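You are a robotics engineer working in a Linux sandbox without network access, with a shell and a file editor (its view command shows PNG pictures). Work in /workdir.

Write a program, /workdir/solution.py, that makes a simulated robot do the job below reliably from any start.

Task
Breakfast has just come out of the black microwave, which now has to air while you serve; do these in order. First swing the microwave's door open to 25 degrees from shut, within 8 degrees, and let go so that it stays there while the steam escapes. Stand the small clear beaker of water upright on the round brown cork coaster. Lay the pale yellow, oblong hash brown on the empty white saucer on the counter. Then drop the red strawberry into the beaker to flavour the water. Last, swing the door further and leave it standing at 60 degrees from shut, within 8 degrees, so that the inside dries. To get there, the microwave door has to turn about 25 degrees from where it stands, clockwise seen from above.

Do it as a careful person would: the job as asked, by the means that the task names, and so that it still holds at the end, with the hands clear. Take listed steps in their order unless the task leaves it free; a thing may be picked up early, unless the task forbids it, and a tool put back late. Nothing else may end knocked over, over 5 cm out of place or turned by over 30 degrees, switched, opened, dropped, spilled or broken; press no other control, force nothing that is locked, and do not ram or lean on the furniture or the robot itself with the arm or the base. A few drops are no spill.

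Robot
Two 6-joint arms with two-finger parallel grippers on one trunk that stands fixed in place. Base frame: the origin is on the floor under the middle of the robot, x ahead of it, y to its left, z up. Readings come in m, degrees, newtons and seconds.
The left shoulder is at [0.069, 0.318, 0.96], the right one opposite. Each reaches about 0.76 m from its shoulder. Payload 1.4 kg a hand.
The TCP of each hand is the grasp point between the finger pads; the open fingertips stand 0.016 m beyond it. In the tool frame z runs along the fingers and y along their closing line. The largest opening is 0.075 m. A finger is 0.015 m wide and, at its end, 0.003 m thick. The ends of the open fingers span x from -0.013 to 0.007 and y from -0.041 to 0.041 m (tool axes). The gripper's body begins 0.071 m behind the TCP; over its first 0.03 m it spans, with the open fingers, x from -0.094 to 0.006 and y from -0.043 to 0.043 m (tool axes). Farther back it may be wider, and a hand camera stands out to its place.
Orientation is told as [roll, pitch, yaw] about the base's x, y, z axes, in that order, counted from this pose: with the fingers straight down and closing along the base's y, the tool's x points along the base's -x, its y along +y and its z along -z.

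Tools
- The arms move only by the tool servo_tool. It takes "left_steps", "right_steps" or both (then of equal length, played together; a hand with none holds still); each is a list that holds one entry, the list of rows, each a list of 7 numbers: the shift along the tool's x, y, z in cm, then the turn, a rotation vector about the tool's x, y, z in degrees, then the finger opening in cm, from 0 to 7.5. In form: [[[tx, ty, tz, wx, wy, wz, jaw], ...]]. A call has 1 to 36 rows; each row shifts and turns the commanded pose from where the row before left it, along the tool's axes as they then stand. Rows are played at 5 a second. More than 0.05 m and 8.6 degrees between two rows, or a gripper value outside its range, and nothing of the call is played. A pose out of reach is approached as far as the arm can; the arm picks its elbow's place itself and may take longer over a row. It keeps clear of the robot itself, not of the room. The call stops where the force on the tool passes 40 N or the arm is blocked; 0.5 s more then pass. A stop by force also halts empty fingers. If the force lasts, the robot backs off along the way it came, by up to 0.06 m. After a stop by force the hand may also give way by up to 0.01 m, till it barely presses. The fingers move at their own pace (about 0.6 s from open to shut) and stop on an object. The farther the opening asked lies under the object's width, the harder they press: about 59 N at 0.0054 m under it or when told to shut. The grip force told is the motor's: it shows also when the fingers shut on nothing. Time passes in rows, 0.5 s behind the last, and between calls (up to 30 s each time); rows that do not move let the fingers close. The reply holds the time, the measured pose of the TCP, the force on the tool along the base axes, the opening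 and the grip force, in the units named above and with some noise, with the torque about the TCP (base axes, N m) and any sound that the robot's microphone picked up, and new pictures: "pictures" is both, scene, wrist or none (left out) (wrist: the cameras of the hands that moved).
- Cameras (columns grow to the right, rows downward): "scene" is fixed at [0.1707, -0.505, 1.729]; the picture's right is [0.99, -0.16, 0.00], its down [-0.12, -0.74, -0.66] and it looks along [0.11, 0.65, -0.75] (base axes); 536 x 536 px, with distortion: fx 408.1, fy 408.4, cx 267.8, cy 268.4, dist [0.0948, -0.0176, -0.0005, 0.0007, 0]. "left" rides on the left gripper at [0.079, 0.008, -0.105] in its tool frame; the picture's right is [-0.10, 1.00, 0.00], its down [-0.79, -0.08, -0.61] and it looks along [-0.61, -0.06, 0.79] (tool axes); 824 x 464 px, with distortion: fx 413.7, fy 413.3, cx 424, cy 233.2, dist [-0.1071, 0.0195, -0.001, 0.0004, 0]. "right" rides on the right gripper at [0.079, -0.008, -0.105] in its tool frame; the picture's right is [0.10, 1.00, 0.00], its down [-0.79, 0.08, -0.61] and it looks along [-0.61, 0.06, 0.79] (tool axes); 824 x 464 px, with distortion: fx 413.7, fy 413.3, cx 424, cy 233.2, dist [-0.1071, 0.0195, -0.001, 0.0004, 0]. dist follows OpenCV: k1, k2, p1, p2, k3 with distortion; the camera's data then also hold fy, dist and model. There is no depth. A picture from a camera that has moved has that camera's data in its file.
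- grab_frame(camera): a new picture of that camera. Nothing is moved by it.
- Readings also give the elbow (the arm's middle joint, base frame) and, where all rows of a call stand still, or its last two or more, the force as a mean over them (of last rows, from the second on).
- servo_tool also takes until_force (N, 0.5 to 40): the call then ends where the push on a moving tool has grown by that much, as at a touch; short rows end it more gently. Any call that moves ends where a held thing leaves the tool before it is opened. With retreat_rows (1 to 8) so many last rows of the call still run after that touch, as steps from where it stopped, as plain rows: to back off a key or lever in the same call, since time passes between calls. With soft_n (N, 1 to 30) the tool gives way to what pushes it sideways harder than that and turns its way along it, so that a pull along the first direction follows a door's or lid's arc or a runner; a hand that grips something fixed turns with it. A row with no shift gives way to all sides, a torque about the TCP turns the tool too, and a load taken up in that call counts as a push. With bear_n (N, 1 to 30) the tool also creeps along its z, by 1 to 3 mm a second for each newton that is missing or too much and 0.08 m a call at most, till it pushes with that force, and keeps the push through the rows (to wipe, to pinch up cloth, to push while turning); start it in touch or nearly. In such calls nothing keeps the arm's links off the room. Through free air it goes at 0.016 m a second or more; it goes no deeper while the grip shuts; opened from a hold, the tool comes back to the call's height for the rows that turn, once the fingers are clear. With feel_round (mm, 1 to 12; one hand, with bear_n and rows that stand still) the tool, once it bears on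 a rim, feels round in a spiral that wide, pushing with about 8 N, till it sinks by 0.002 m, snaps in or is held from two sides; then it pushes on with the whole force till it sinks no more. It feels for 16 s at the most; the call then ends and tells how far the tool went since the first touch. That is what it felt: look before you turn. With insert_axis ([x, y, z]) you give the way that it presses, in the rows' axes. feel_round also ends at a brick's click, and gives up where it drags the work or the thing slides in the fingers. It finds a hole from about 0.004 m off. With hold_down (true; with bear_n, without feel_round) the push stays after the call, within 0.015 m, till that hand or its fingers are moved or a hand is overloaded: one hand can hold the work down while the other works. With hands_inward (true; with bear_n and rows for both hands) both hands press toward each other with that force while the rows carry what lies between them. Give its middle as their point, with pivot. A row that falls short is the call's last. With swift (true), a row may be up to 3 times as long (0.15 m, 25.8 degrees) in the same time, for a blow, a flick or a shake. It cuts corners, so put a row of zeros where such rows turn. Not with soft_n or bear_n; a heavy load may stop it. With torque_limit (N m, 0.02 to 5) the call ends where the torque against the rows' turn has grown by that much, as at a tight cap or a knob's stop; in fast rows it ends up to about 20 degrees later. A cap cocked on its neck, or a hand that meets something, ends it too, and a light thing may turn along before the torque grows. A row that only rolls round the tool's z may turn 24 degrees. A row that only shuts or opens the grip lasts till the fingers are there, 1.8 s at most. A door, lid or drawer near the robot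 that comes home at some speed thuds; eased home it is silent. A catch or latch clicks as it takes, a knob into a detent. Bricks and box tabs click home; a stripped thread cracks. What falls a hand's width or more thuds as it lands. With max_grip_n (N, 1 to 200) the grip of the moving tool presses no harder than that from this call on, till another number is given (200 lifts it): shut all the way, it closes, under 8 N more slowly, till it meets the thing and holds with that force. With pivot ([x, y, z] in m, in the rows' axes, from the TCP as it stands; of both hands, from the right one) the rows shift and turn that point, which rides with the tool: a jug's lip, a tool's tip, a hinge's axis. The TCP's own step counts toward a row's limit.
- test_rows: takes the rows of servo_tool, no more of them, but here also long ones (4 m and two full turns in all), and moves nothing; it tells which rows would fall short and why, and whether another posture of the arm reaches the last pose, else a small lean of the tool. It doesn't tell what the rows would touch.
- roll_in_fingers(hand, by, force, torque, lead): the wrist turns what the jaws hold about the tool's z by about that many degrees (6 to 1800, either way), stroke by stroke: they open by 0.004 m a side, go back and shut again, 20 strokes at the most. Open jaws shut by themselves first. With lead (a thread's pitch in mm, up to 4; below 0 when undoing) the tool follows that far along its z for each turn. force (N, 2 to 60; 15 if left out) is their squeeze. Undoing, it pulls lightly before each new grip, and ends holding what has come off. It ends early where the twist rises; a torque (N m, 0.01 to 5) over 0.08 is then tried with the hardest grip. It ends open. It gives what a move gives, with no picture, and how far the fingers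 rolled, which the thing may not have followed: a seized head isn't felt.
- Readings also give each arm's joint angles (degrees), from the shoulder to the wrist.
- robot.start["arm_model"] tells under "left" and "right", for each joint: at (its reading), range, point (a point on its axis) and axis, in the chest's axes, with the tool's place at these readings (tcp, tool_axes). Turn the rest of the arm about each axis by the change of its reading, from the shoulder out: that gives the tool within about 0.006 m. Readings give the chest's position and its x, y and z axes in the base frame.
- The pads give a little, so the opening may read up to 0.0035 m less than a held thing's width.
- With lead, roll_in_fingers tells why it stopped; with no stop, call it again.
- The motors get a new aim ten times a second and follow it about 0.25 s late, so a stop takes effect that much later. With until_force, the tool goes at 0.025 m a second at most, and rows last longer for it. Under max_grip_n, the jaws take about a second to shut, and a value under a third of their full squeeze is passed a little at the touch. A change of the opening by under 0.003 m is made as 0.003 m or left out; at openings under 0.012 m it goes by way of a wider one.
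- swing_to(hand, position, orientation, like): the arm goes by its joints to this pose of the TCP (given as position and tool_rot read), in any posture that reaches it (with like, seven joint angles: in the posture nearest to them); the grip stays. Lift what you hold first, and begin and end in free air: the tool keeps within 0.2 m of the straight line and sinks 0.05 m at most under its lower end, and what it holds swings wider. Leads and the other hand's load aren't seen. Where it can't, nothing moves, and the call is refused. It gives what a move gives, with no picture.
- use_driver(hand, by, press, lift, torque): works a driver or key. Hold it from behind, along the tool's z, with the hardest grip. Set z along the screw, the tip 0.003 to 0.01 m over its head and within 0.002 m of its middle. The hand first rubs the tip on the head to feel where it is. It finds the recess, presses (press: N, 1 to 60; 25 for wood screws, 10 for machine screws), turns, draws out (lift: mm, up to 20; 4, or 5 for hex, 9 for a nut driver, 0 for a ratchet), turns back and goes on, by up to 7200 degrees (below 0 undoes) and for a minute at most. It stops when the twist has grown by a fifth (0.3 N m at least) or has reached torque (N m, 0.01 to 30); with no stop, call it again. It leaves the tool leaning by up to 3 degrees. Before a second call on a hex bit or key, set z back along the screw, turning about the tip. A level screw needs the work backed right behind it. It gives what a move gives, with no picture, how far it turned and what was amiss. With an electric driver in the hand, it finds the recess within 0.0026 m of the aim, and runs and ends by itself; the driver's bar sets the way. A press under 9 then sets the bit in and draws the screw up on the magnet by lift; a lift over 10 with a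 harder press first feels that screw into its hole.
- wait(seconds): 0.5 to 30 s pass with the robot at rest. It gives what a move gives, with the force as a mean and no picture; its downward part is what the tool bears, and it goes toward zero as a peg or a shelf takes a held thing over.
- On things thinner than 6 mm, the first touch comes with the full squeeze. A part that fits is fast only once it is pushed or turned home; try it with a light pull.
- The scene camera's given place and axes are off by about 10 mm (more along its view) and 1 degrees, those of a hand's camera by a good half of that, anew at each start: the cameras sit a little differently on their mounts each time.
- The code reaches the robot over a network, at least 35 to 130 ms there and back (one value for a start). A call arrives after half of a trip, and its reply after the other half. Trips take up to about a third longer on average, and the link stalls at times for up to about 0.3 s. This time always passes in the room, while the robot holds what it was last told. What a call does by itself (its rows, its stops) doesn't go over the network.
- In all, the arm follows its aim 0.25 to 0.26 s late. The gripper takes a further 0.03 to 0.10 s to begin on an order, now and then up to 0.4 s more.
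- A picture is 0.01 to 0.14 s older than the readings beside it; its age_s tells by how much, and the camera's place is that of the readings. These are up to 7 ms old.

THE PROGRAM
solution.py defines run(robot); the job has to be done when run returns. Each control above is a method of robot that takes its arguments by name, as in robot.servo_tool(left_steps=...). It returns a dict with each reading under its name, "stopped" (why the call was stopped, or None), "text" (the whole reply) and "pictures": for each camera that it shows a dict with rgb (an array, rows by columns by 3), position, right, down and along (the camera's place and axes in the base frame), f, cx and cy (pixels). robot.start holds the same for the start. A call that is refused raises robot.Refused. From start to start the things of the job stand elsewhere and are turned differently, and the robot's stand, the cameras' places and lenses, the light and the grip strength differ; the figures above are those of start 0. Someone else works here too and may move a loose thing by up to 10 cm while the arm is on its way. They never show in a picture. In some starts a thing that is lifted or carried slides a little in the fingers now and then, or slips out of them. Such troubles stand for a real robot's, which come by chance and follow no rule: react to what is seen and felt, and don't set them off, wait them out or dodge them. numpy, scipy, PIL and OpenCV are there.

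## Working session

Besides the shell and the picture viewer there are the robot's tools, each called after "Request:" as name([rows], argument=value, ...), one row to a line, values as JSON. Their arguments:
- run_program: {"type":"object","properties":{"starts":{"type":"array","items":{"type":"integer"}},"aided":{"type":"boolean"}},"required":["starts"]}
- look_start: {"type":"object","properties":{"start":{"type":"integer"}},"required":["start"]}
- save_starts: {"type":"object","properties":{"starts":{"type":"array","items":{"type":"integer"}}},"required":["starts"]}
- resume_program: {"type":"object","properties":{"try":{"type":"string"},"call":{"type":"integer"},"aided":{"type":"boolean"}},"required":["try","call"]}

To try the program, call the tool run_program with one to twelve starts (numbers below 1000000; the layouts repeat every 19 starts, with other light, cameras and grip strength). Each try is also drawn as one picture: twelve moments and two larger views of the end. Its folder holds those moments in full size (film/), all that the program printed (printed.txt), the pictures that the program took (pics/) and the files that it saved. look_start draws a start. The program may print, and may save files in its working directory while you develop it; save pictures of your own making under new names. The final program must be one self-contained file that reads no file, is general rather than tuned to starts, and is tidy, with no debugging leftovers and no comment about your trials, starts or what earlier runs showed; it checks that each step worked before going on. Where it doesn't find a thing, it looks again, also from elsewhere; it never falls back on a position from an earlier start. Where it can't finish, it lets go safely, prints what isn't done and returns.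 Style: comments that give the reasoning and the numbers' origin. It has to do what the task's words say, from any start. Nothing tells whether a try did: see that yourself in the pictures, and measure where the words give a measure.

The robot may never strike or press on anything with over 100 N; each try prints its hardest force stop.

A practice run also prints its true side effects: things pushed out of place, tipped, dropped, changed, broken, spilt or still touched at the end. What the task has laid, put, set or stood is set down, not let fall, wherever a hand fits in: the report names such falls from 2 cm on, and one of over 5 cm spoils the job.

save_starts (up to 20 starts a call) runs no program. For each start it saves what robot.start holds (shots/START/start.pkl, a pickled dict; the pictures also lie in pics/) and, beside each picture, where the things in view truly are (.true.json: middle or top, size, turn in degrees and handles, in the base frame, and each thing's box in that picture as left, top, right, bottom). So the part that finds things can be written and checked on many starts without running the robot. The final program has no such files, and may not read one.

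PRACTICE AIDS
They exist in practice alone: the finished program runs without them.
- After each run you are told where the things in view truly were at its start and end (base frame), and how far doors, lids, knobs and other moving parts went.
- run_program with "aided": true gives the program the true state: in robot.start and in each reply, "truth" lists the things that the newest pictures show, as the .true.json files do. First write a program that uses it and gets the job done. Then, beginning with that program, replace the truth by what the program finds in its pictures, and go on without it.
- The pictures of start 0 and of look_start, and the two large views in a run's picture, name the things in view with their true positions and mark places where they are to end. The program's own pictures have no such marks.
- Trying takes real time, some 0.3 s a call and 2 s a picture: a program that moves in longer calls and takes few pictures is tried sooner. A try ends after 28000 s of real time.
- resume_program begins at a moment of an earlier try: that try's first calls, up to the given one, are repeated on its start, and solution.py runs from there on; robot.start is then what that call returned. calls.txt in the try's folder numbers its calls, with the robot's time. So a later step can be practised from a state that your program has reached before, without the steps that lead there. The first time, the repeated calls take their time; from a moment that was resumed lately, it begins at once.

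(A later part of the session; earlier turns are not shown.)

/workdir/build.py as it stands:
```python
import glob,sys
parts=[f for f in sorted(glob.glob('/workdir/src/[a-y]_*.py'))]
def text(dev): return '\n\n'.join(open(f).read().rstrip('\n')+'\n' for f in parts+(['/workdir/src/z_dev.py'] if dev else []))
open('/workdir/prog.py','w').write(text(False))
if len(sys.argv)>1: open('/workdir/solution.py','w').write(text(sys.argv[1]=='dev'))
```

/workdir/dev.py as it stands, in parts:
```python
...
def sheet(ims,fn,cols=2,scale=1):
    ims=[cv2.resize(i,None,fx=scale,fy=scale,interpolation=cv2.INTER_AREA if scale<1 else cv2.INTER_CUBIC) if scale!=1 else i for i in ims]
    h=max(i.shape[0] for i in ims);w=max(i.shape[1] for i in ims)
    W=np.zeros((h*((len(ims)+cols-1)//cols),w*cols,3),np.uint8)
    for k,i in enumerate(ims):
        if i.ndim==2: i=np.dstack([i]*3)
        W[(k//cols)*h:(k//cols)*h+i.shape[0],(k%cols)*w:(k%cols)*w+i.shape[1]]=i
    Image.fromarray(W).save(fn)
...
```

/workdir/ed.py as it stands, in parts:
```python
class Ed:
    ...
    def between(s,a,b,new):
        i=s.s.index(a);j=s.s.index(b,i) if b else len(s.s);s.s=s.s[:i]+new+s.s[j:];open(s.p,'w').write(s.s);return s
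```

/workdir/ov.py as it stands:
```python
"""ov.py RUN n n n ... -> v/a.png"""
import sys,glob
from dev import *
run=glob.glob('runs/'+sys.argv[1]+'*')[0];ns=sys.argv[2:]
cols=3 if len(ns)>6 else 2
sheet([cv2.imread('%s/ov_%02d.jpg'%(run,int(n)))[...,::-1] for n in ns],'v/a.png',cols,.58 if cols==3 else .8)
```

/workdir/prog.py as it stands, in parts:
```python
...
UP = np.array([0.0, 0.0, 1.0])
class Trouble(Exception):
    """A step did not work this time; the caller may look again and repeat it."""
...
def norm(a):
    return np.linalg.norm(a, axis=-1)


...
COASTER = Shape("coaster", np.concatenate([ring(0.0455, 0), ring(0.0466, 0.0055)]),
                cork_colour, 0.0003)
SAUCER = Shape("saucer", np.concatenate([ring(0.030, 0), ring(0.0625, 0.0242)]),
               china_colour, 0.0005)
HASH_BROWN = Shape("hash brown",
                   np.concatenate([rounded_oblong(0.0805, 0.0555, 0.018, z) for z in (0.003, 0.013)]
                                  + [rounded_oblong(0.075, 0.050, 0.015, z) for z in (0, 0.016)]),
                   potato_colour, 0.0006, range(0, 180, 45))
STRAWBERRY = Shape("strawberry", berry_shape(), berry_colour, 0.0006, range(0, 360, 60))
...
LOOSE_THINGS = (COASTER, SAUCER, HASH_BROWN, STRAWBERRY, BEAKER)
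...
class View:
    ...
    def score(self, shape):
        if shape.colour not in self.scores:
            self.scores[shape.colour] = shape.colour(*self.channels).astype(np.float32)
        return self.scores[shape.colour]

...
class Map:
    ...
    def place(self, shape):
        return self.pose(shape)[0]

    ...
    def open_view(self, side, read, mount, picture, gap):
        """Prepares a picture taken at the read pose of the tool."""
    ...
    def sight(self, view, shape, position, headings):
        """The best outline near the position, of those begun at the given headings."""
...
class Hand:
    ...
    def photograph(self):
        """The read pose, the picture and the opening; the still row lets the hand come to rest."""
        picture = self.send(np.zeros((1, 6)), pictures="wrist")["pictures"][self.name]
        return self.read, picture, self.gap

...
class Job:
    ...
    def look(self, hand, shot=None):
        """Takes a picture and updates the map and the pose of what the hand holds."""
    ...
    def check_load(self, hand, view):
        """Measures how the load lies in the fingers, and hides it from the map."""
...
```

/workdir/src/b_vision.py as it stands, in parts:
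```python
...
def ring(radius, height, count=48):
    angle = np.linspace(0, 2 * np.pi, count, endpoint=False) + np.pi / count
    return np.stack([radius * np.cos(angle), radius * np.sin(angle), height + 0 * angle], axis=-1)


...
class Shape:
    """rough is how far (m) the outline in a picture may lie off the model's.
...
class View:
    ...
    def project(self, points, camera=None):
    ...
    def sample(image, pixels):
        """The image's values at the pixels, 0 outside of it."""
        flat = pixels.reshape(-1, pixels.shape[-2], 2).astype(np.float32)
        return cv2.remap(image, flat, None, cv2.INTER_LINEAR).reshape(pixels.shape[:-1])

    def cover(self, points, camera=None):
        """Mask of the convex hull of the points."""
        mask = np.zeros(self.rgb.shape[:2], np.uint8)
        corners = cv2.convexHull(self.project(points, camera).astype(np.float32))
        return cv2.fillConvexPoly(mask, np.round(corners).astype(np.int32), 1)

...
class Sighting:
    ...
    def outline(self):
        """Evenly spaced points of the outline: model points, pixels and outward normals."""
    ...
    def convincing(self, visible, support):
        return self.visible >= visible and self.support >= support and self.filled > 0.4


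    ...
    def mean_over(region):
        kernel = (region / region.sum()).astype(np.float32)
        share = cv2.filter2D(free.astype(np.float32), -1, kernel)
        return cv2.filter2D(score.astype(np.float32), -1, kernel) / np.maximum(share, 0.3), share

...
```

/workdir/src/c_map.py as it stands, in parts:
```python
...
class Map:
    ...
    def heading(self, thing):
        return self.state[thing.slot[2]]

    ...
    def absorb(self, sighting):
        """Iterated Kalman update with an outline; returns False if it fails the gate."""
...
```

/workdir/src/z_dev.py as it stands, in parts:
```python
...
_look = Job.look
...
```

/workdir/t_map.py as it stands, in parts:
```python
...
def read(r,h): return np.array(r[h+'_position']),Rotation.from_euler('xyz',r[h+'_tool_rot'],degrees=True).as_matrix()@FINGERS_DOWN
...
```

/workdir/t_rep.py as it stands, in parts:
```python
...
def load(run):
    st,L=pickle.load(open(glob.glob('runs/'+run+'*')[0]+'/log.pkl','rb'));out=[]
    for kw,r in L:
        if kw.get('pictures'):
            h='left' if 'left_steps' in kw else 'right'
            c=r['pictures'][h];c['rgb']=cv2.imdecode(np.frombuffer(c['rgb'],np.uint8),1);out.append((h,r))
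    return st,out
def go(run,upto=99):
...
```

View /workdir/v/a.png

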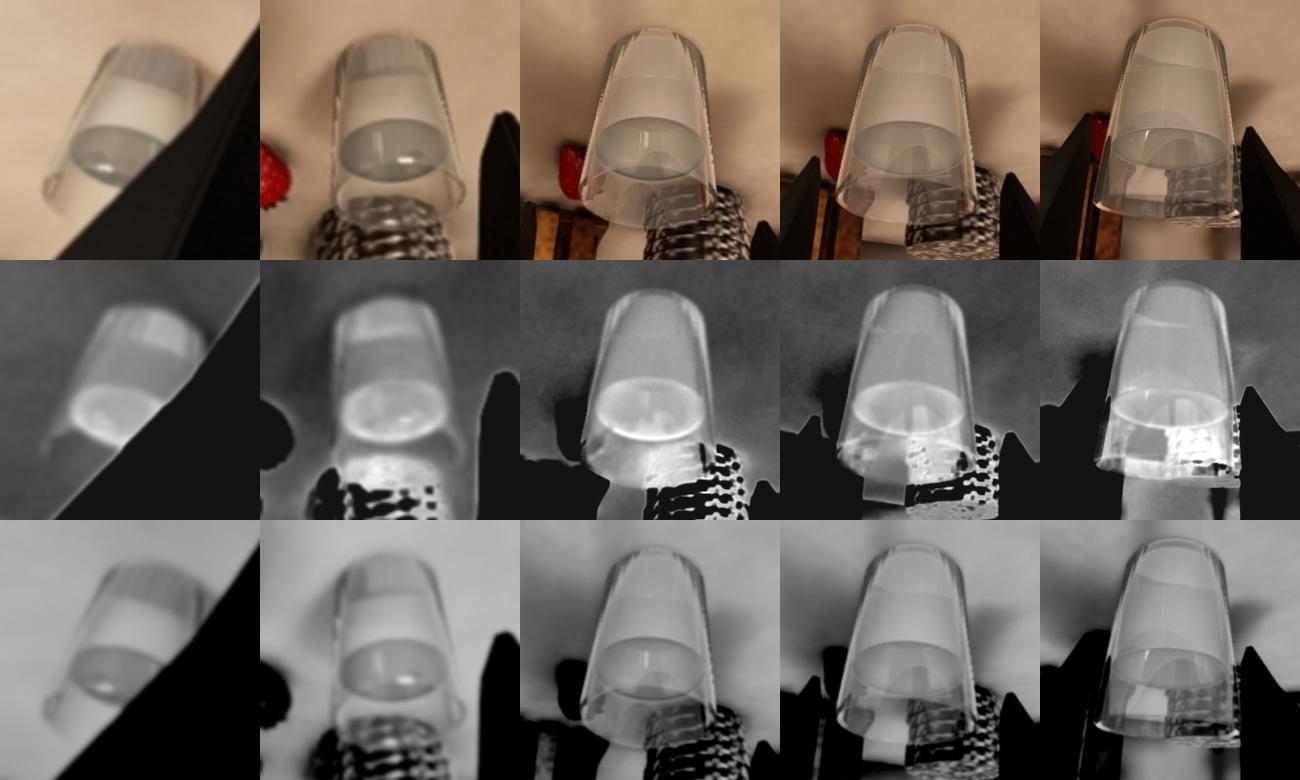

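```bash
cd /workdir && cat ed.py && python - <<'E'
from ed import Ed
e=Ed('b_vision.py')
e('''    seen is the part that gives this outline, where it isn't the whole body.
''','''    seen lists the convex parts whose outlines show, where that isn't the whole body.
''')
e("self.seen = points if seen is None else seen","self.parts = seen or [points]\n        self.seen = np.concatenate(self.parts)")
e('''# The clear wall hardly shows, but the water's surface is a sharp disc.
BEAKER = Shape("beaker", np.concatenate([ring(0.023, 0), ring(0.030, 0.080)]),
               water_colour, 0.0005, seen=ring(0.0254, 0.0542))''','''# The clear wall hardly shows, but the water does, and its surface is a sharp disc.
WATER_SURFACE = ring(0.0254, 0.0542)
BEAKER = Shape("beaker", np.concatenate([ring(0.023, 0), ring(0.030, 0.080)]), water_colour, 0.0007,
               seen=[WATER_SURFACE, np.concatenate([ring(0.0215, 0.001), ring(0.0262, 0.0535)])])''')
e.between('    def outline(self):','        corners = view.project(points @','''    def outline(self, points, count):
        """Evenly spaced points of a part's outline: model points, pixels and outward normals."""
        view = self.view
''')
e("at = (np.arange(self.SAMPLES) + 0.5) / self.SAMPLES * along[-1]","at = (np.arange(count) + 0.5) / count * along[-1]")
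e("        local, pixels, normals = self.outline()\n","""        outlines = [self.outline(part, self.SAMPLES // len(self.shape.parts)) for part in self.shape.parts]
        local, pixels, normals = map(np.concatenate, zip(*outlines))
""")
e('''    radii = norm(shape.seen[:, :2])
    height = level + shape.seen[shape.seen[:, 1] > 0.98 * shape.seen[:, 1].max(), 2].mean()  # where it is widest
''','''    part = shape.parts[0]
    height = level + part[part[:, 1] > 0.98 * part[:, 1].max(), 2].mean()  # where it is widest
''')
e("mean_over(away < 0.8 * shape.seen[:, 1].max())","mean_over(away < 0.8 * part[:, 1].max())")
e("mean_over((away > radii.max() + 0.005) & (away < radii.max() + 0.018))","mean_over(abs(away - norm(part[:, :2]).max() - 0.0115) < 0.0065)")
E
sed -n '/def outline/,/return local/p' src/b_vision.py; python build.py; python t_rep.py 004
```

```text
class Ed:
    def __init__(s,f): s.p='/workdir/src/'+f;s.s=open(s.p).read()
    def __call__(s,a,b):
        assert s.s.count(a)==1,(s.s.count(a),a)
        s.s=s.s.replace(a,b);open(s.p,'w').write(s.s);return s
    def between(s,a,b,new):
        i=s.s.index(a);j=s.s.index(b,i) if b else len(s.s);s.s=s.s[:i]+new+s.s[j:];open(s.p,'w').write(s.s);return s
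    def outline(self, points, count):
        """Evenly spaced points of a part's outline: model points, pixels and outward normals."""
        view = self.view
        corners = view.project(points @ self.axes.T + self.position)
        hull = cv2.convexHull(corners.astype(np.float32), returnPoints=False).ravel()
        hull = np.append(hull, hull[0])
        sides = np.diff(corners[hull], axis=0)
        along = np.append(0, np.cumsum(norm(sides) + 1e-9))
        at = (np.arange(count) + 0.5) / count * along[-1]
        side = np.searchsorted(along, at) - 1
        share = ((at - along[side]) / np.diff(along)[side])[:, None]
        local = points[hull[side]] * (1 - share) + points[hull[side + 1]] * share
        pixels = view.project(local @ self.axes.T + self.position)
        normals = sides[side][:, ::-1] * [1, -1] / (norm(sides[side])[:, None] + 1e-9)
        return local, pixels, normals * np.sign(dot(normals, pixels - pixels.mean(axis=0)).sum())
left tips [None, [314.0, 198.0, 557.0, 179.0], [314.0, 198.0, 555.0, 179.0], [314.0, 198.0, 557.0, 179.0]] 1
right tips [[312.0, 198.0, 545.0, 218.0], None, [312.0, 198.0, 545.0, 218.0]] 1
1 l coas v0.8 s0.96 f1.0 x1[11, 3]| sauc v1.0 s0.89 f1.0 x2[2, 5]| hash v1.0 s1.00 f0.9 x0[9, 6]| stra v0.8 s1.00 f0.9 x0[20, 10]| hand v0.9 s1.00 f0.9 x0| micr v0.5 s0.97 f0.9 x2|
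2 l coas v1.0 s1.00 f1.0 x2[4, -1]| sauc v1.0 s1.00 f0.8 x1[-1, 0]| hash v0.5 s1.00 f0.9 x0[2, 1]| stra v1.0 s1.00 f0.9 x0[10, 3]| beak v1.0 s0.84 f0.7 x0[9, -6]|
3 l coas v1.0 s1.00 f1.0 x0[2, -2]| sauc v0.9 s0.95 f0.9 x1[-1, -1]| hash v1.0 s1.00 f1.0 x1[1, -1]| beak v0.6 s0.78 f0.7 x1[7, -6]|
4 l coas v0.6 s1.00 f1.0 x1[1, -2]| hash v1.0 s1.00 f1.0 x1[-1, -1]| stra v0.5 s0.97 f0.8 x1[4, 2]| beak v1.0 s0.81 f0.8 x7[4, -4]|
5 r coas v1.0 s1.00 f1.0 x2[0, 1]| sauc v1.0 s0.64 f0.9 x1[-2, 1]| hash v0.7 s1.00 f0.9 x1[-2, 1]| stra v1.0 s1.00 f0.9 x2[2, 4]| beak v1.0 s0.70 f0.8 x5[2, 0]| hand v0.8 s1.00 f0.8 x0| micr v0.2 s0.82 f0.8 x2|
6 r coas v1.0 s1.00 f1.0 x0[0, 0]| sauc v0.7 s0.77 f0.8 x1[-2, 1]| hash v1.0 s1.00 f0.9 x0[-2, 1]| stra v0.5 s0.97 f0.9 x0[2, 3]| beak v1.0 s0.70 f0.8 x0[1, 0]|
7 r coas v1.0 s1.00 f1.0 x1[0, 0]| sauc v0.7 s0.83 f1.1 x3[-2, 1]| hash v1.0 s1.00 f0.9 x1[-2, 0]| beak v1.0 s0.75 f0.9 x1[1, -1]|
8 l hand v0.9 s1.00 f0.8 x1|
9 l sauc v0.6 s0.85 f1.0 x0[-1, 1]| hash v1.0 s0.95 f0.9 x2[-2, 1]| stra v1.0 s1.00 f0.9 x3[3, 3]| hand v0.9 s1.00 f0.8 x0|
10 l stra v1.0 s0.98 f0.9 x1[2, 3]|
11 r stra v1.0 s1.00 f1.0 x1[2, 1]| beak v1.0 s0.78 f0.8 x2[1, 0]|
12 r coas v0.5 s1.00 f1.0 x1[0, -1]| hash v1.0 s1.00 f0.9 x0[-2, 0]| stra v0.5 s1.00 f0.9 x1[1, 3]| beak v1.0 s0.83 f0.8 x4[0, -1]|
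13 r coas v0.4 s1.00 f1.0 x5[1, -1]| hash v1.0 s1.00 f0.9 x2[-1, -1]| stra v0.4 s1.00 f0.9 x1[0, 2]| beak v1.0 s0.62 f0.8 x4[0, -2]|
14 r hash v1.0 s0.97 f0.9 x0[0, 0]|
15 r coas v0.5 s1.00 f1.0 x2[0, -1]| hash v1.0 s1.00 f0.9 x1[-1, 0]| stra v0.5 s1.00 f1.0 x0[0, 3]| beak v1.0 s0.83 f0.8 x1[-1, -1]|
16 r coas v0.4 s1.00 f1.0 x1[1, -1]| hash v1.0 s1.00 f0.9 x0[0, -1]| beak v1.0 s0.61 f0.8 x1[-1, -2]|
17 r hash v1.0 s0.98 f0.9 x1[0, -1]|
18 r coas v0.5 s1.00 f1.0 x1[0, -1]| hash v1.0 s1.00 f1.0 x1[0, -1]| stra v0.5 s1.00 f1.0 x0[-1, 3]| beak v1.0 s0.81 f0.8 x1[-2, -2]|
19 r coas v0.4 s1.00 f1.0 x4[1, -1]| hash v1.0 s1.00 f0.9 x1[0, -1]|
20 r hash v1.0 s0.97 f0.9 x1[0, -1]|
```

```bash
cd /workdir && cat > t_prof.py <<'E'
import io,contextlib
from t_rep import *
import t_map
with contextlib.redirect_stdout(io.StringIO()):
    m,views=go('004')
    sets=[(m,[views[i] for i in (3,5,6,10,11,12,13)])]
    for r in ('003_start7','003_start10','003_start13'):
        m2,_,v2=t_map.go(r,False);sets.append((m2,[v for v in v2 if any(s.shape is BEAKER and s.visible>.9 for s in v.sightings)][::2][:4]))
ims=[]
for m,vs in sets:
  for v in vs:
    c=m.place(BEAKER);d=c-v.camera[0];d[2]=0;d/=norm(d);s=np.cross(UP,d)
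    # rectified in the plane through the axis facing the camera
    r=np.arange(-.04,.04,.00035);z=np.arange(.10,-.035,-.00035)
    ray=(c+.03*UP-v.camera[0]);ray/=norm(ray);u=np.cross(ray,s);u*=np.sign(u[2])
    P=c+r[None,:,None]*s+z[:,None,None]*UP
    px=v.project(P).astype(np.float32)
    im=cv2.remap(np.clip(v.score(BEAKER)*150+60,0,255).astype('uint8'),px,None,1);im=np.dstack([im]*3)
    for rr,zz in((.0215,.001),(.0262,.0535)):
        for sg in(-1,1): cv2.circle(im,(int((sg*rr+.04)/.00035),int((.1-zz)/.00035)),2,(255,0,0),-1)
    # near foot point
    f=c-.0215*d+.001*UP;t=((c-v.camera[0])@d)/((f-v.camera[0])@d);zf=(v.camera[0]+t*(f-v.camera[0])-c)[2]
    cv2.circle(im,(int(.04/.00035),int((.1-zf)/.00035)),2,(255,0,0),-1)
    ims.append(im)
sheet(ims[:16],'v/a.png',8,.75)
E
python t_prof.py
```

```text
(no output)
```

View /workdir/v/a.png

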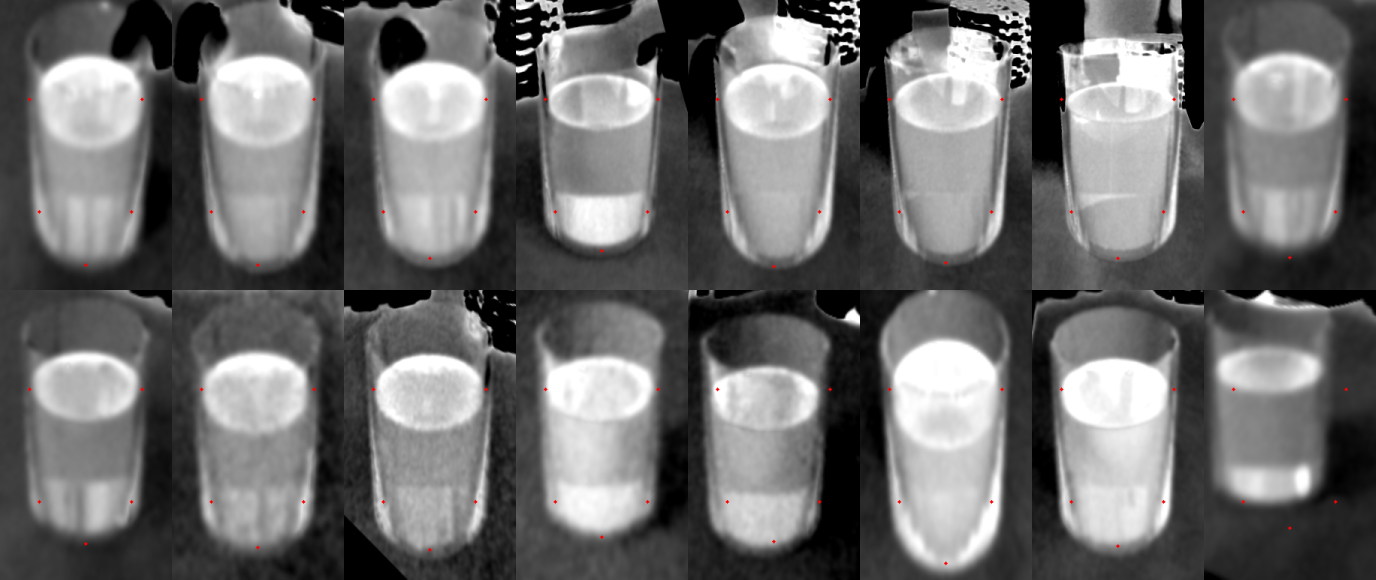

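```bash
cd /workdir && cat > t_fit.py <<'E'
import io,contextlib
from t_rep import *
import t_map
with contextlib.redirect_stdout(io.StringIO()):
    m,views=go('004')
    sets=[(m,[views[i] for i in (3,5,6,10,11,12,13)])]
    for r in ('003_start7','003_start10','003_start13','002_start2'):
        m2,_,v2=t_map.go(r,False);sets.append((m2,[v for v in v2 if any(s.shape is BEAKER and s.visible>.9 for s in v.sightings)][:6]))
def ev(r0,z0,r1,z1=.05,rs=.0254):
    BEAKER.parts=[ring(rs,.0542),np.concatenate([ring(r0,z0),ring(r1,z1)])];out=[]
    for m,vs in sets:
        for v in vs:
            s=m.sight(v,BEAKER,m.place(BEAKER),[0]);out.append((s.merit,s.support))
    out=np.array(out);return out.mean(0).round(3),out[:7,1].round(2),out[:,1].min().round(2)
for a in [(.0215,.001,.0262),(.023,.002,.028),(.024,.003,.028),(.024,.005,.028),(.023,.004,.028),(.0225,.003,.0275),(.023,.003,.0275,.046),(.023,.003,.027,.040),(.023,.003,.0285,.046),(.023,.003,.028,.046,.025),(.023,.003,.028,.046,.0245)]:
    print(a,*ev(*a))
E
python t_fit.py
```

```text
(0.0215, 0.001, 0.0262) [0.486 0.709] [0.77 0.73 0.67 0.66 0.69 0.56 0.45] 0.45
(0.023, 0.002, 0.028) [0.581 0.859] [0.95 0.94 0.91 0.75 0.84 0.7  0.51] 0.51
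(0.024, 0.003, 0.028) [0.625 0.879] [0.95 0.95 0.91 0.83 0.86 0.7  0.55] 0.55
(0.024, 0.005, 0.028) [0.629 0.878] [0.95 0.95 0.91 0.83 0.84 0.7  0.52] 0.52
(0.023, 0.004, 0.028) [0.584 0.861] [0.95 0.95 0.92 0.78 0.84 0.7  0.51] 0.51
(0.0225, 0.003, 0.0275) [0.543 0.834] [0.92 0.94 0.89 0.7  0.83 0.7  0.49] 0.49
(0.023, 0.003, 0.0275, 0.046) [0.558 0.753] [0.86 0.81 0.81 0.69 0.8  0.67 0.53] 0.53
(0.023, 0.003, 0.027, 0.04) [0.552 0.744] [0.83 0.8  0.8  0.7  0.78 0.69 0.47] 0.47
(0.023, 0.003, 0.0285, 0.046) [0.58  0.766] [0.86 0.86 0.8  0.72 0.8  0.69 0.48] 0.48
(0.023, 0.003, 0.028, 0.046, 0.025) [0.593 0.764] [0.86 0.86 0.8  0.72 0.8  0.69 0.48] 0.48
(0.023, 0.003, 0.028, 0.046, 0.0245) [0.603 0.777] [0.86 0.88 0.8  0.75 0.81 0.69 0.47] 0.47
```

```bash
cd /workdir && python - <<'E'
s=open('t_fit.py').read()
s=s[:s.index('for a in')]+'''for a in [(.0245,.004,.028,.052,.0248),(.025,.005,.028,.052,.0248),(.0245,.004,.0285,.052,.0248),(.0245,.004,.0285,.0505,.0248),(.0245,.004,.029,.0505,.0248),(.0245,.004,.0285,.0505,.0243),(.0245,.004,.0285,.049,.0243),(.025,.005,.029,.049,.0243)]:
    print(a,*ev(*a))
'''
open('t_fit.py','w').write(s)
E
python t_fit.py
```

```text
(0.0245, 0.004, 0.028, 0.052, 0.0248) [0.727 0.893] [0.94 0.94 0.89 0.92 0.91 0.75 0.6 ] 0.6
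(0.025, 0.005, 0.028, 0.052, 0.0248) [0.751 0.894] [0.94 0.92 0.89 0.92 0.91 0.75 0.6 ] 0.6
(0.0245, 0.004, 0.0285, 0.052, 0.0248) [0.718 0.888] [0.94 0.94 0.89 0.91 0.91 0.75 0.57] 0.57
(0.0245, 0.004, 0.0285, 0.0505, 0.0248) [0.728 0.89 ] [0.95 0.95 0.91 0.91 0.91 0.73 0.52] 0.52
(0.0245, 0.004, 0.029, 0.0505, 0.0248) [0.727 0.884] [0.95 0.92 0.89 0.91 0.91 0.72 0.49] 0.49
(0.0245, 0.004, 0.0285, 0.0505, 0.0243) [0.729 0.89 ] [0.95 0.94 0.91 0.92 0.92 0.73 0.54] 0.54
(0.0245, 0.004, 0.0285, 0.049, 0.0243) [0.691 0.883] [0.95 0.94 0.92 0.81 0.89 0.69 0.49] 0.49
(0.025, 0.005, 0.029, 0.049, 0.0243) [0.703 0.88 ] [0.95 0.94 0.89 0.86 0.94 0.69 0.48] 0.48
```

```bash
cd /workdir && python - <<'E'
from ed import Ed
e=Ed('b_vision.py')
e.between('WATER_SURFACE = ','COASTER = Shape','''BEAKER = Shape("beaker", np.concatenate([ring(0.025, 0), ring(0.030, 0.080)]), water_colour, 0.0007,
               seen=[ring(0.0248, 0.0542), np.concatenate([ring(0.025, 0.005), ring(0.028, 0.052)])])
''')
e=Ed('f_job.py')
e('''                if not thing.fresh:
                    raise Trouble(f"the {shape.name} is not in front of the hand")''','''                if not (thing.fresh if allowed > 0.004 else thing.known):
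                    raise Trouble(f"the {shape.name} is not in front of the hand")''')
e("sighting.convincing(0.25, 0.6)","sighting.convincing(0.25, 0.5)")
e=Ed('z_dev.py')
e("    view = _look(self, hand, shot); m = self.world; _N[0] += 1\n","""    m = self.world; shot = shot or hand.photograph()
    _SNAP.append(dict(state=m.state.copy(), cov=m.covariance.copy(), things={t.name: {k: v for k, v in vars(t).items() if k != 'shape'} for t in [*m.things.values(), m.oven]}, looked=dict(m.looked_from), colour=dict(m.counter_colour),
                      side=hand.side, mount=hand.mount, load=hand.load and (hand.load[0].name, *hand.load[1:]), shot=shot, truth=dict(_T)))
    view = _look(self, hand, shot); _N[0] += 1
""")
e("_LOG = []; ","_LOG = []; _SNAP = []; ")
e("_LOG.clear(); ","_LOG.clear(); _SNAP.clear(); ")
e("pickle.dump((robot.start, _LOG), ","pickle.dump((robot.start, _LOG, _SNAP), ")
E
sed -i 's/st,L=pickle.load(open(glob.glob(.runs\/.+run+.\*.)\[0\]+.\/log.pkl.,.rb.));/st,L=pickle.load(open(glob.glob("runs\/"+run+"*")[0]+"\/log.pkl","rb"))[:2];/' t_rep.py; python build.py dev
```

```text
(no output)
```

Request:
run_program(starts=[0], aided=true)

```text
start 0: the program ran to its end; ended at 155 s after 92 calls; force stops 0; side effects: hash brown is still touched; picture: runs/005_start0/film.png
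truly, at the start (base frame, m): microwave door middle [0.493, 0.626, 1.006], turned to -0.0 degrees (shut 0.0, open 100.0); water beaker middle [0.429, -0.019, 0.89], turned -106.0 degrees; cork coaster middle [0.36, 0.124, 0.853], turned -176.0 degrees; hash brown middle [0.453, 0.154, 0.858], turned 3.0 degrees; side saucer middle [0.397, 0.317, 0.863], turned -88.0 degrees; strawberry middle [0.53, -0.042, 0.865], turned 39.0 degrees; funnel middle [0.611, -0.273, 0.97], turned -90.0 degrees; toothpick canister middle [0.385, 0.865, 0.925], turned -90.0 degrees; microwave stop button middle [0.477, 0.399, 0.901], slid to -0.0 (shut 0.0, open 0.002); microwave start button middle [0.477, 0.355, 0.901], slid to -0.0 (shut 0.0, open 0.002); microwave time dial middle [0.468, 0.377, 1.012], turned to 0.0 degrees (shut 0.0, open 330.0); serving board middle [0.689, -0.184, 0.97], turned -90.0 degrees; serving board middle [0.689, -0.152, 0.963], turned -90.0 degrees; jute shopping bag middle [0.414, -0.68, 0.805], turned -90.0 degrees; board rack middle [0.689, -0.104, 0.915], turned -90.0 degrees; serving board middle [0.689, -0.12, 0.985], turned -90.0 degrees
truly, at the end (base frame, m): microwave door middle [0.414, 0.637, 1.006], turned to 24.1 degrees (shut 0.0, open 100.0); water beaker middle [0.36, 0.125, 0.896], turned -106.0 degrees; cork coaster middle [0.36, 0.124, 0.853], turned -176.0 degrees; hash brown middle [0.4, 0.315, 0.899], turned -93.0 degrees; side saucer middle [0.397, 0.317, 0.863], turned -88.0 degrees; strawberry middle [0.53, -0.042, 0.865], turned 39.0 degrees; microwave start button middle [0.477, 0.355, 0.901], slid to -0.0 (shut 0.0, open 0.002); saucer middle [0.629, 0.22, 0.863], turned -80.0 degrees; coffee dripper middle [0.634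, 0.218, 0.946], turned -20.0 degrees; stone coaster middle [0.567, 0.067, 0.888], turned -90.0 degrees; stone coaster middle [0.567, 0.065, 0.91], turned -90.0 degrees; stone coaster middle [0.568, 0.065, 0.899], turned -90.0 degrees; stone coaster middle [0.567, 0.067, 0.877], turned -90.0 degrees; stone coaster middle [0.568, 0.064, 0.866], turned -90.0 degrees; stone coaster middle [0.57, 0.064, 0.855], turned -90.0 degrees; microwave turntable middle [0.651, 0.618, 0.898], turned to 0.0 degrees (shut 0.0, open 90.0)
truly, parts that move: microwave door turns from 0 (shut) to 100 (open) degrees: -0 at the start, -0 to 24.1 on the way, 24.1 at the end; microwave stop button slides from 0 (shut) to 2 (open) mm: -0 at the start, -0 to -0 on the way, -0 at the end; microwave start button slides from 0 (shut) to 2 (open) mm: -0 at the start, -0 to -0 on the way, -0 at the end; microwave time dial turns from 0 (shut) to 330 (open) degrees: 0 at the start, 0 to 0 on the way, 0 at the end; microwave turntable turns from 0 (shut) to 90 (open) degrees: 0 at the start, 0 to 0 on the way, 0 at the end
Trying again: the saucer is no longer where it was
Not done: hash brown on the saucer, strawberry in the beaker, door at 60 degrees
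```

```bash
cd /workdir && grep -v '^ #' runs/005_start0/log.txt | sed -n '11,60p' | cut -c1-250; python ov.py 005 12 13 14 15 16 17 18 19 20
```

```text
JAW 0.042 left true [0.293  0.5095 0.99  ] h-11 t66 lean0 z-level 0.1406
LOOK 9 l lev 0.8500 door 24.8 sauc v0.5 s0.84 f1.1 x0[-1, 0]| hash v1.0 s0.94 f0.9 x3[-2, 0]| stra v1.0 s1.00 f0.9 x0[-2, 1]| hand v0.8 s1.00 f0.8 x0|  
>> see_door 
>> pick_up beaker
LOOK 10 r lev 0.8505 door 24.8 coas v0.5 s1.00 f1.0 x0[0, 0]| hash v1.0 s1.00 f0.9 x0[-2, 1]| stra v0.5 s1.00 f1.0 x0[-3, 2]| beak v1.0 s0.92 f0.8 x1[0, 1]|  
LOOK 11 r lev 0.8509 door 24.8 coas v0.4 s1.00 f1.0 x8[0, -1]| hash v1.0 s1.00 f1.0 x2[-1, 0]| stra v0.4 s0.96 f0.9 x2[-4, 1]| beak v1.0 s0.77 f0.8 x2[-1, 0]|  
LOOK 12 r lev 0.8511 door 24.8 hash v1.0 s0.97 f0.9 x0[-1, 0]| beak v1.0 s0.61 f0.8 x1[-1, 0]|  
JAW 0 right true [ 0.429  -0.0186  0.9066] h12 t30 lean0 z-level 0.0554
>> set_down 
LOOK 13 r lev 0.8511 door 24.8 hash v1.0 s1.00 f0.9 x0[-1, 0]|  HELD beaker [26.9  0.3 44.4] rot [-1.  2.  1.] v0.8 s0.59
LOOK 14 r lev 0.8511 door 25.0 coas v0.6 s1.00 f1.0 x7[-2, -2]| sauc v0.8 s0.75 f0.5 x19[1, 5]| stra v1.0 s1.00 f0.9 x3[-4, 2]|  HELD beaker [25.3  0.5 46.5] rot [-1.  2.  2.] v0.8 s0.87
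>> let_go 
JAW 0.075 right true [0.3577 0.1213 0.9124] h12 t30 lean-0 z-level 0.0613
LOOK 15 r lev 0.8511 door 24.9 coas v0.4 s0.96 f1.0 x0[-1, -1]| sauc v1.0 s0.91 f1.4 x10[0, 2]| stra v1.0 s1.00 f0.9 x0[-5, 2]| beak v1.0 s0.94 f1.1 x1[1, -1]|  
>> pick_up hash brown
LOOK 16 l lev 0.8509 door 24.8 hash v1.0 s0.92 f1.0 x0[-2, 0]| stra v0.7 s0.84 f0.9 x3[-4, 2]|  
LOOK 17 l lev 0.8509 door 24.8 hash v1.0 s0.92 f1.0 x0[-2, 0]| stra v0.5 s0.91 f0.9 x2[-4, 1]|  
LOOK 18 l lev 0.8508 door 24.8 hash v1.0 s0.79 f1.0 x1[-2, 0]| stra v0.4 s0.96 f0.9 x1[-4, 1]|  
JAW 0 left true [0.4529 0.1541 0.8708] h11 t5 lean-0 z-level 0.0200
>> set_down 
LOOK 19 l lev 0.8508 door 24.8 stra v0.5 s0.94 f0.9 x1[-4, 1]|  HELD hash brown [-3.9 -0.8 35.1] rot [  1. -10.   5.] v0.8 s0.98
LOOK 20 l lev 0.8508 door 24.8   HELD hash brown [-6.4 -1.4 38.7] rot [ -4.  -5. -82.] v0.8 s0.79
LOOK 21 l lev 0.8508 door 24.8   HELD hash brown [-5.9 -1.3 37.9] rot [ -0.   2. -92.] v0.8 s0.79
LOOK 22 l lev 0.8508 door 24.8  LOST ['saucer'] HELD hash brown [-6.  -1.4 38.2] rot [ -0.   0. -92.] v0.8 s0.81
!! set_down the saucer is no longer where it was
END 370s
```

View /workdir/v/a.png

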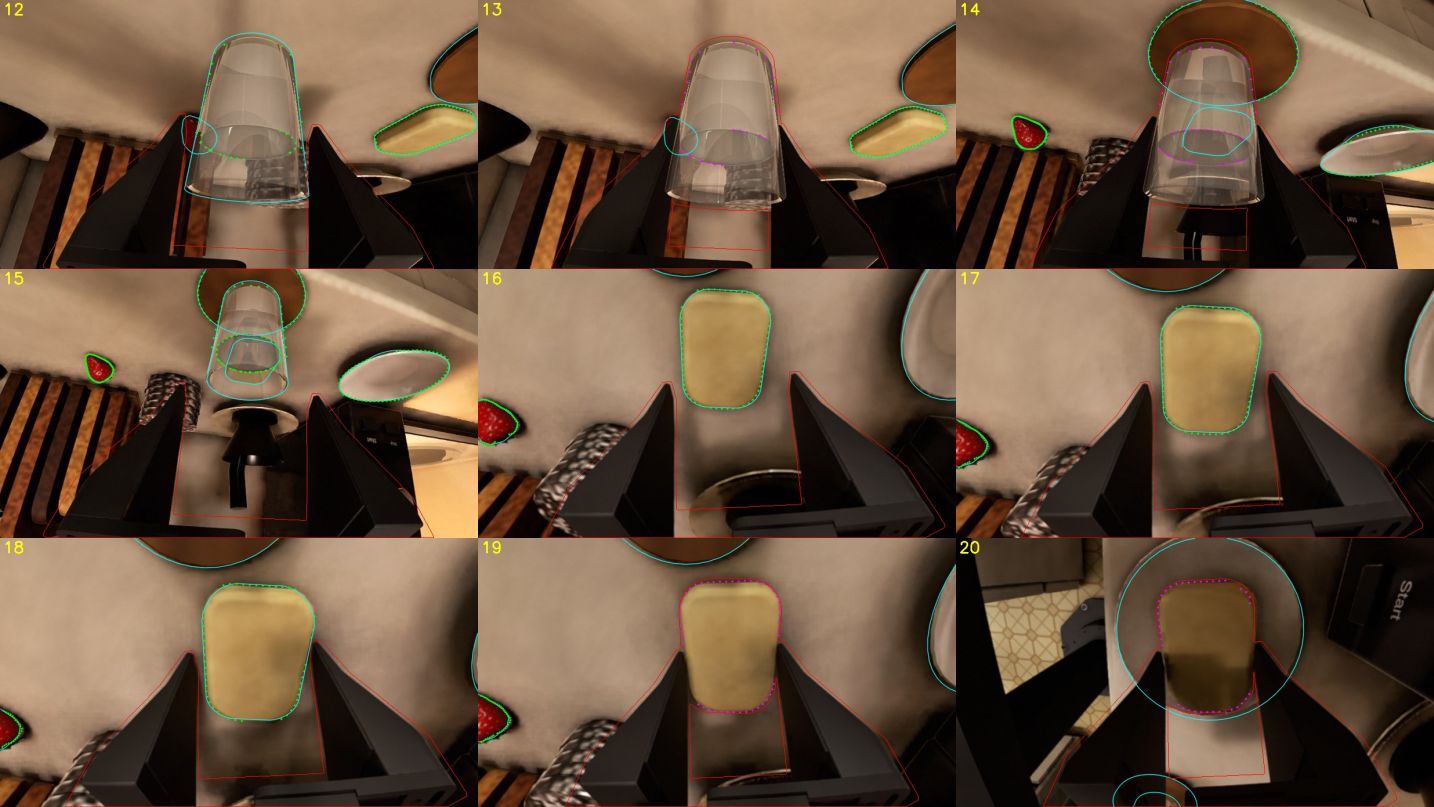

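```bash
cd /workdir && cat > snap.py <<'E'
"""restore the map before a logged look and redo the look with the present code"""
import sys,glob,types
from dev import *
from prog import *
import prog
NAME={'cork coaster':COASTER,'side saucer':SAUCER,'hash brown':HASH_BROWN,'strawberry':STRAWBERRY,'water beaker':BEAKER}
SH={s.name:s for s in LOOSE_THINGS}
_c={}
def snaps(run):
    if run not in _c:
        _c.clear();_c[run]=pickle.load(open(glob.glob('runs/'+run+'*')[0]+'/log.pkl','rb'))
    return _c[run]
def restore(run,n):
    st,L,S=snaps(run);s=S[n-1];job=Job(types.SimpleNamespace(start=st));m=job.world
    m.state=s['state'].copy();m.covariance=s['cov'].copy();m.looked_from=dict(s['looked']);m.counter_colour=dict(s['colour'])
    for t in [*m.things.values(),m.oven]: vars(t).update(s['things'][t.name])
    h=job.left if s['side']==1 else job.right;h.mount=s['mount'];h.load=s['load'] and (SH[s['load'][0]],*s['load'][1:])
    read,pic,gap=s['shot'];pic=dict(pic);pic['rgb']=cv2.imdecode(np.frombuffer(pic['rgb'],np.uint8),1);h.read=read;h.gap=gap
    return job,h,(read,pic,gap),s['truth']
def redo(run,n):
    job,h,shot,T=restore(run,n);v=job.look(h,shot);return job,h,v,T
def g(a,k=150,o=60): return np.clip(a*k+o,0,255).astype('uint8')
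def desc(v): return ' '.join('%s v%.1f s%.2f f%.1f x%.0f|'%(s.shape.name[:4],s.visible,s.support,s.filled,s.surprise) for s in v.sightings)
def dots(v,ss,im=None):
    im=np.array(v.picture['rgb']).copy() if im is None else np.dstack([im]*3)
    for s in ss:
        for part in s.shape.parts: cv2.polylines(im,[(cv2.convexHull(v.project(part@s.axes.T+s.position).astype(np.float32))*16).astype(np.int32)],True,(0,255,255),1,cv2.LINE_AA,4)
        for e in getattr(s,'edges',[]): cv2.circle(im,tuple(int(x) for x in e*16),24,(0,255,0),-1,cv2.LINE_AA,4)
    return im
E
python - <<'E'
from snap import *
job,h,v,T=redo('005',20);m=job.world
s=m.sight(v,SAUCER,m.place(SAUCER),[0]);print(s.visible,s.support,s.filled,np.exp(m.counter_colour[1]))
sheet([dots(v,[s]),g(v.score(SAUCER)),g(v.channels[0],100,200),g(v.channels[2]-.7*v.channels[1],600,100)],'v/a.png',2,.8)
E
```

```text
0.671875 0.627906976744186 -0.002748582 [179.1583 152.2897 128.6232]
```

View /workdir/v/a.png

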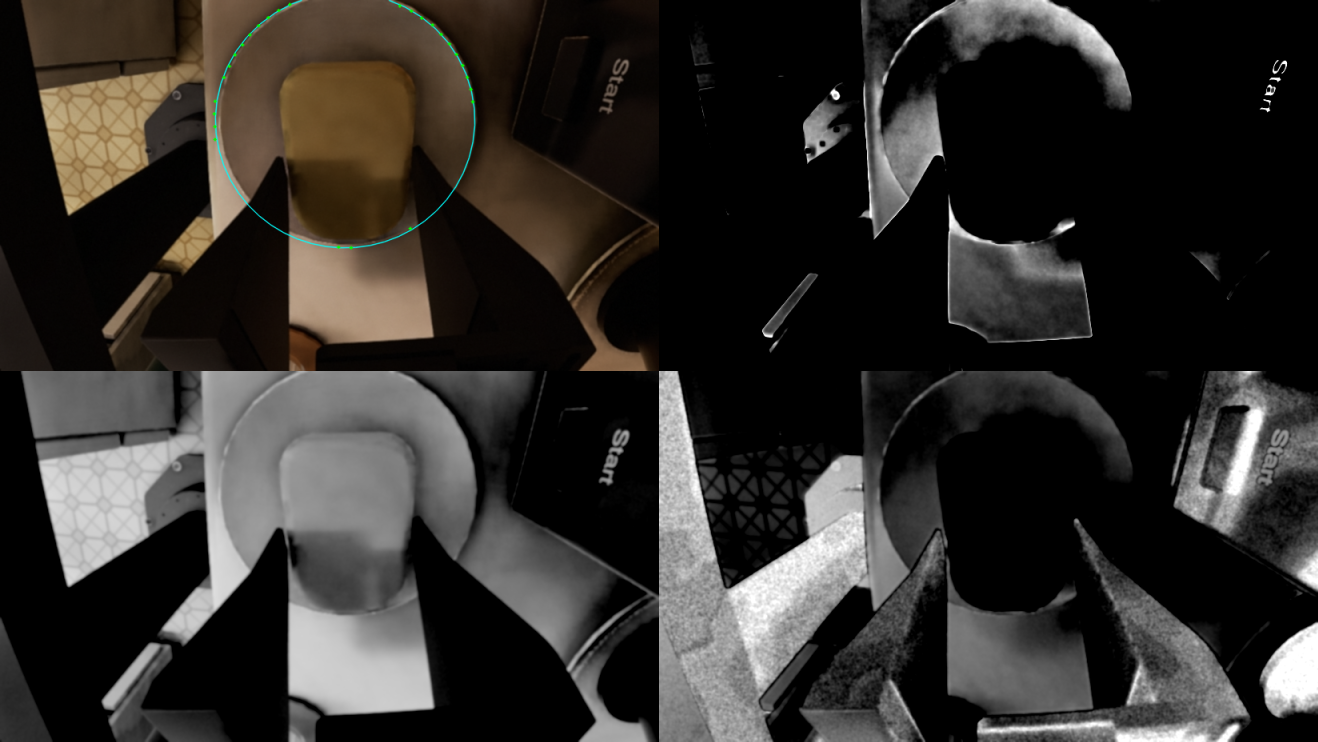

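```bash
cd /workdir && python - <<'E'
from ed import Ed
e=Ed('b_vision.py')
e('''    base axes or those of frame. hidden masks the pixels that other things cover.
''','''    base axes or those of frame. hidden masks the pixels that other things cover. Deep shade
    changes the colours, so without by_colour any sharp edge counts.
''')
e('''hidden=0, frame=np.eye(3), reach=12):
        self.view, self.shape = view, shape''','''hidden=0, frame=np.eye(3),
                 reach=12, by_colour=True):
        self.view, self.shape, self.by_colour = view, shape, by_colour''')
e.between("        # Five lines side by side","        clear = windows(",'''        windows = np.lib.stride_tricks.sliding_window_view
        weights = np.array([1, 2, 3, 4, 4, 3, 2, 1]) / 20

        def drop_in(image):  # five lines side by side average the grain away
            profile = np.mean([view.sample(image, lines + k * tangents[:, None])
                               for k in (-3, -1.5, 0, 1.5, 3)], axis=0)
            return windows(profile, 17, axis=1) @ np.concatenate([weights, [0], -weights])

        if self.by_colour:
            drop = drop_in(view.score(self.shape))
        else:  # the gains make 7 % in brightness or 4 % in hue the faintest edge
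            drop = norm(np.stack([drop_in(channel) for channel in view.channels], axis=-1) * [3.5, 6, 6])
''')
e('''        return self.visible >= visible and self.support >= support and self.filled > 0.4
''','''        if not self.by_colour:  # edges alone say less, so more of them have to fit
            return self.visible >= visible and self.support >= (1 + support) / 2
        return self.visible >= visible and self.support >= support and self.filled > 0.4
''')
e=Ed('c_map.py')
e("def sight(self, view, shape, position, headings):","def sight(self, view, shape, position, headings, by_colour=True):")
e("spread, hidden)\n                     for","spread, hidden, by_colour=by_colour)\n                     for")
e('''        thing.fresh = sighting.convincing(0.35, 0.6) and self.absorb(sighting)
        return sighting
''','''        thing.fresh = sighting.convincing(0.35, 0.6) and self.absorb(sighting)
        if not thing.fresh and sighting.visible >= 0.35:
            shaded = self.sight(view, shape, self.place(shape), [self.heading(thing)], by_colour=False)
            thing.fresh = shaded.convincing(0.35, 0.6) and self.absorb(shaded)
        return sighting
''')
e("thing.known = sighting.visible <= 0.7 or sighting.filled >= 0.2","thing.known = thing.fresh or sighting.visible <= 0.7 or sighting.filled >= 0.2")
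E
python build.py; python - <<'E'
from snap import *
for n in (14,16,17,20,21,22):
    job,h,v,T=redo('005',n);m=job.world;print(n,desc(v),m.place(SAUCER),T['side saucer']['centre'])
# false-positive check: plain-edge support at wrong places
rng=np.random.default_rng(0)
for n in (3,6,10,14,16,20):
    job,h,v,T=redo('005',n);m=job.world;out=[]
    for sh in LOOSE_THINGS:
        best=0;cnt=0
        for k in range(25):
            a=rng.uniform(0,6.3);p=m.place(sh)+rng.uniform(.03,.12)*np.array([np.cos(a),np.sin(a),0])
            s=m.sight(v,sh,p,[m.heading(m.things[sh])],by_colour=False)
            if s.visible>.35 and norm(s.position-m.place(sh))>.015 and norm(s.position-p)<.012: best=max(best,s.support);cnt+=s.support>=.8
        out.append('%s %.2f/%d'%(sh.name[:4],best,cnt))
    print(n,out)
E
```

```text
14 coas v0.6 s1.00 f1.0 x7| sauc v0.8 s0.75 f0.5 x19| stra v1.0 s1.00 f0.9 x3| [0.3984 0.3216 0.8511] [0.397, 0.317, 0.863]
16 hash v1.0 s0.92 f1.0 x0| stra v0.7 s0.84 f0.9 x3| [0.3977 0.3185 0.8509] [0.397, 0.317, 0.863]
17 hash v1.0 s0.92 f1.0 x0| stra v0.5 s0.91 f0.9 x2| [0.3978 0.3184 0.8509] [0.397, 0.317, 0.863]
20  [0.3979 0.3184 0.8508] [0.397, 0.317, 0.863]
21 sauc v0.8 s0.98 f0.2 x1| [0.3972 0.3192 0.8507] [0.397, 0.317, 0.863]
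22 sauc v0.8 s1.00 f0.1 x1| [0.3971 0.3196 0.8507] [0.397, 0.317, 0.863]
3 ['coas 0.30/0', 'sauc 0.42/0', 'hash 0.42/0', 'stra 0.86/2', 'beak 0.61/0']
6 ['coas 0.34/0', 'sauc 0.44/0', 'hash 0.47/0', 'stra 0.86/4', 'beak 0.42/0']
10 ['coas 0.39/0', 'sauc 0.50/0', 'hash 0.48/0', 'stra 0.81/1', 'beak 0.61/0']
14 ['coas 0.30/0', 'sauc 0.62/0', 'hash 0.44/0', 'stra 0.89/1', 'beak 0.63/0']
16 ['coas 0.00/0', 'sauc 0.46/0', 'hash 0.54/0', 'stra 0.89/2', 'beak 0.25/0']
20 ['coas 0.00/0', 'sauc 0.48/0', 'hash 0.50/0', 'stra 0.00/0', 'beak 0.00/0']
```

```bash
cd /workdir && python - <<'E'
from snap import *
ims=[]
for n in (14,20):
    job,h,shot,T=restore('005',n);m=job.world
    v=m.open_view(h.side,shot[0],h.mount,*shot[1:]);job.check_load(h,v)
    for bc in (1,0):
        s=m.sight(v,SAUCER,m.place(SAUCER),[0],by_colour=bc);print(n,bc,s.visible,s.support,s.filled,s.merit,s.position,s.tolerance)
        im=dots(v,[s]);ims.append(im[150:350,574:] if n==14 else im[:330,240:640])
sheet([cv2.resize(i,None,fx=330/i.shape[0],fy=330/i.shape[0]) for i in ims],'v/a.png',4,.85)
E
```

```text
14 1 0.828125 0.7169811320754716 0.5002111 0.3636364360738283 [0.4057 0.335  0.851 ] 1.3338714226857458
14 0 0.765625 0.9183673469387755 0.3616365 0.5716693321528674 [0.3878 0.3141 0.8565] 1.4296277300029765
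20 1 0.671875 0.627906976744186 -0.002748582 0.3152691589926316 [0.3949 0.3204 0.851 ] 1.838590441833133
20 0 0.71875 0.7608695652173914 -0.049928393 0.43757712796582027 [0.3979 0.32   0.8515] 1.8371292646061383
```

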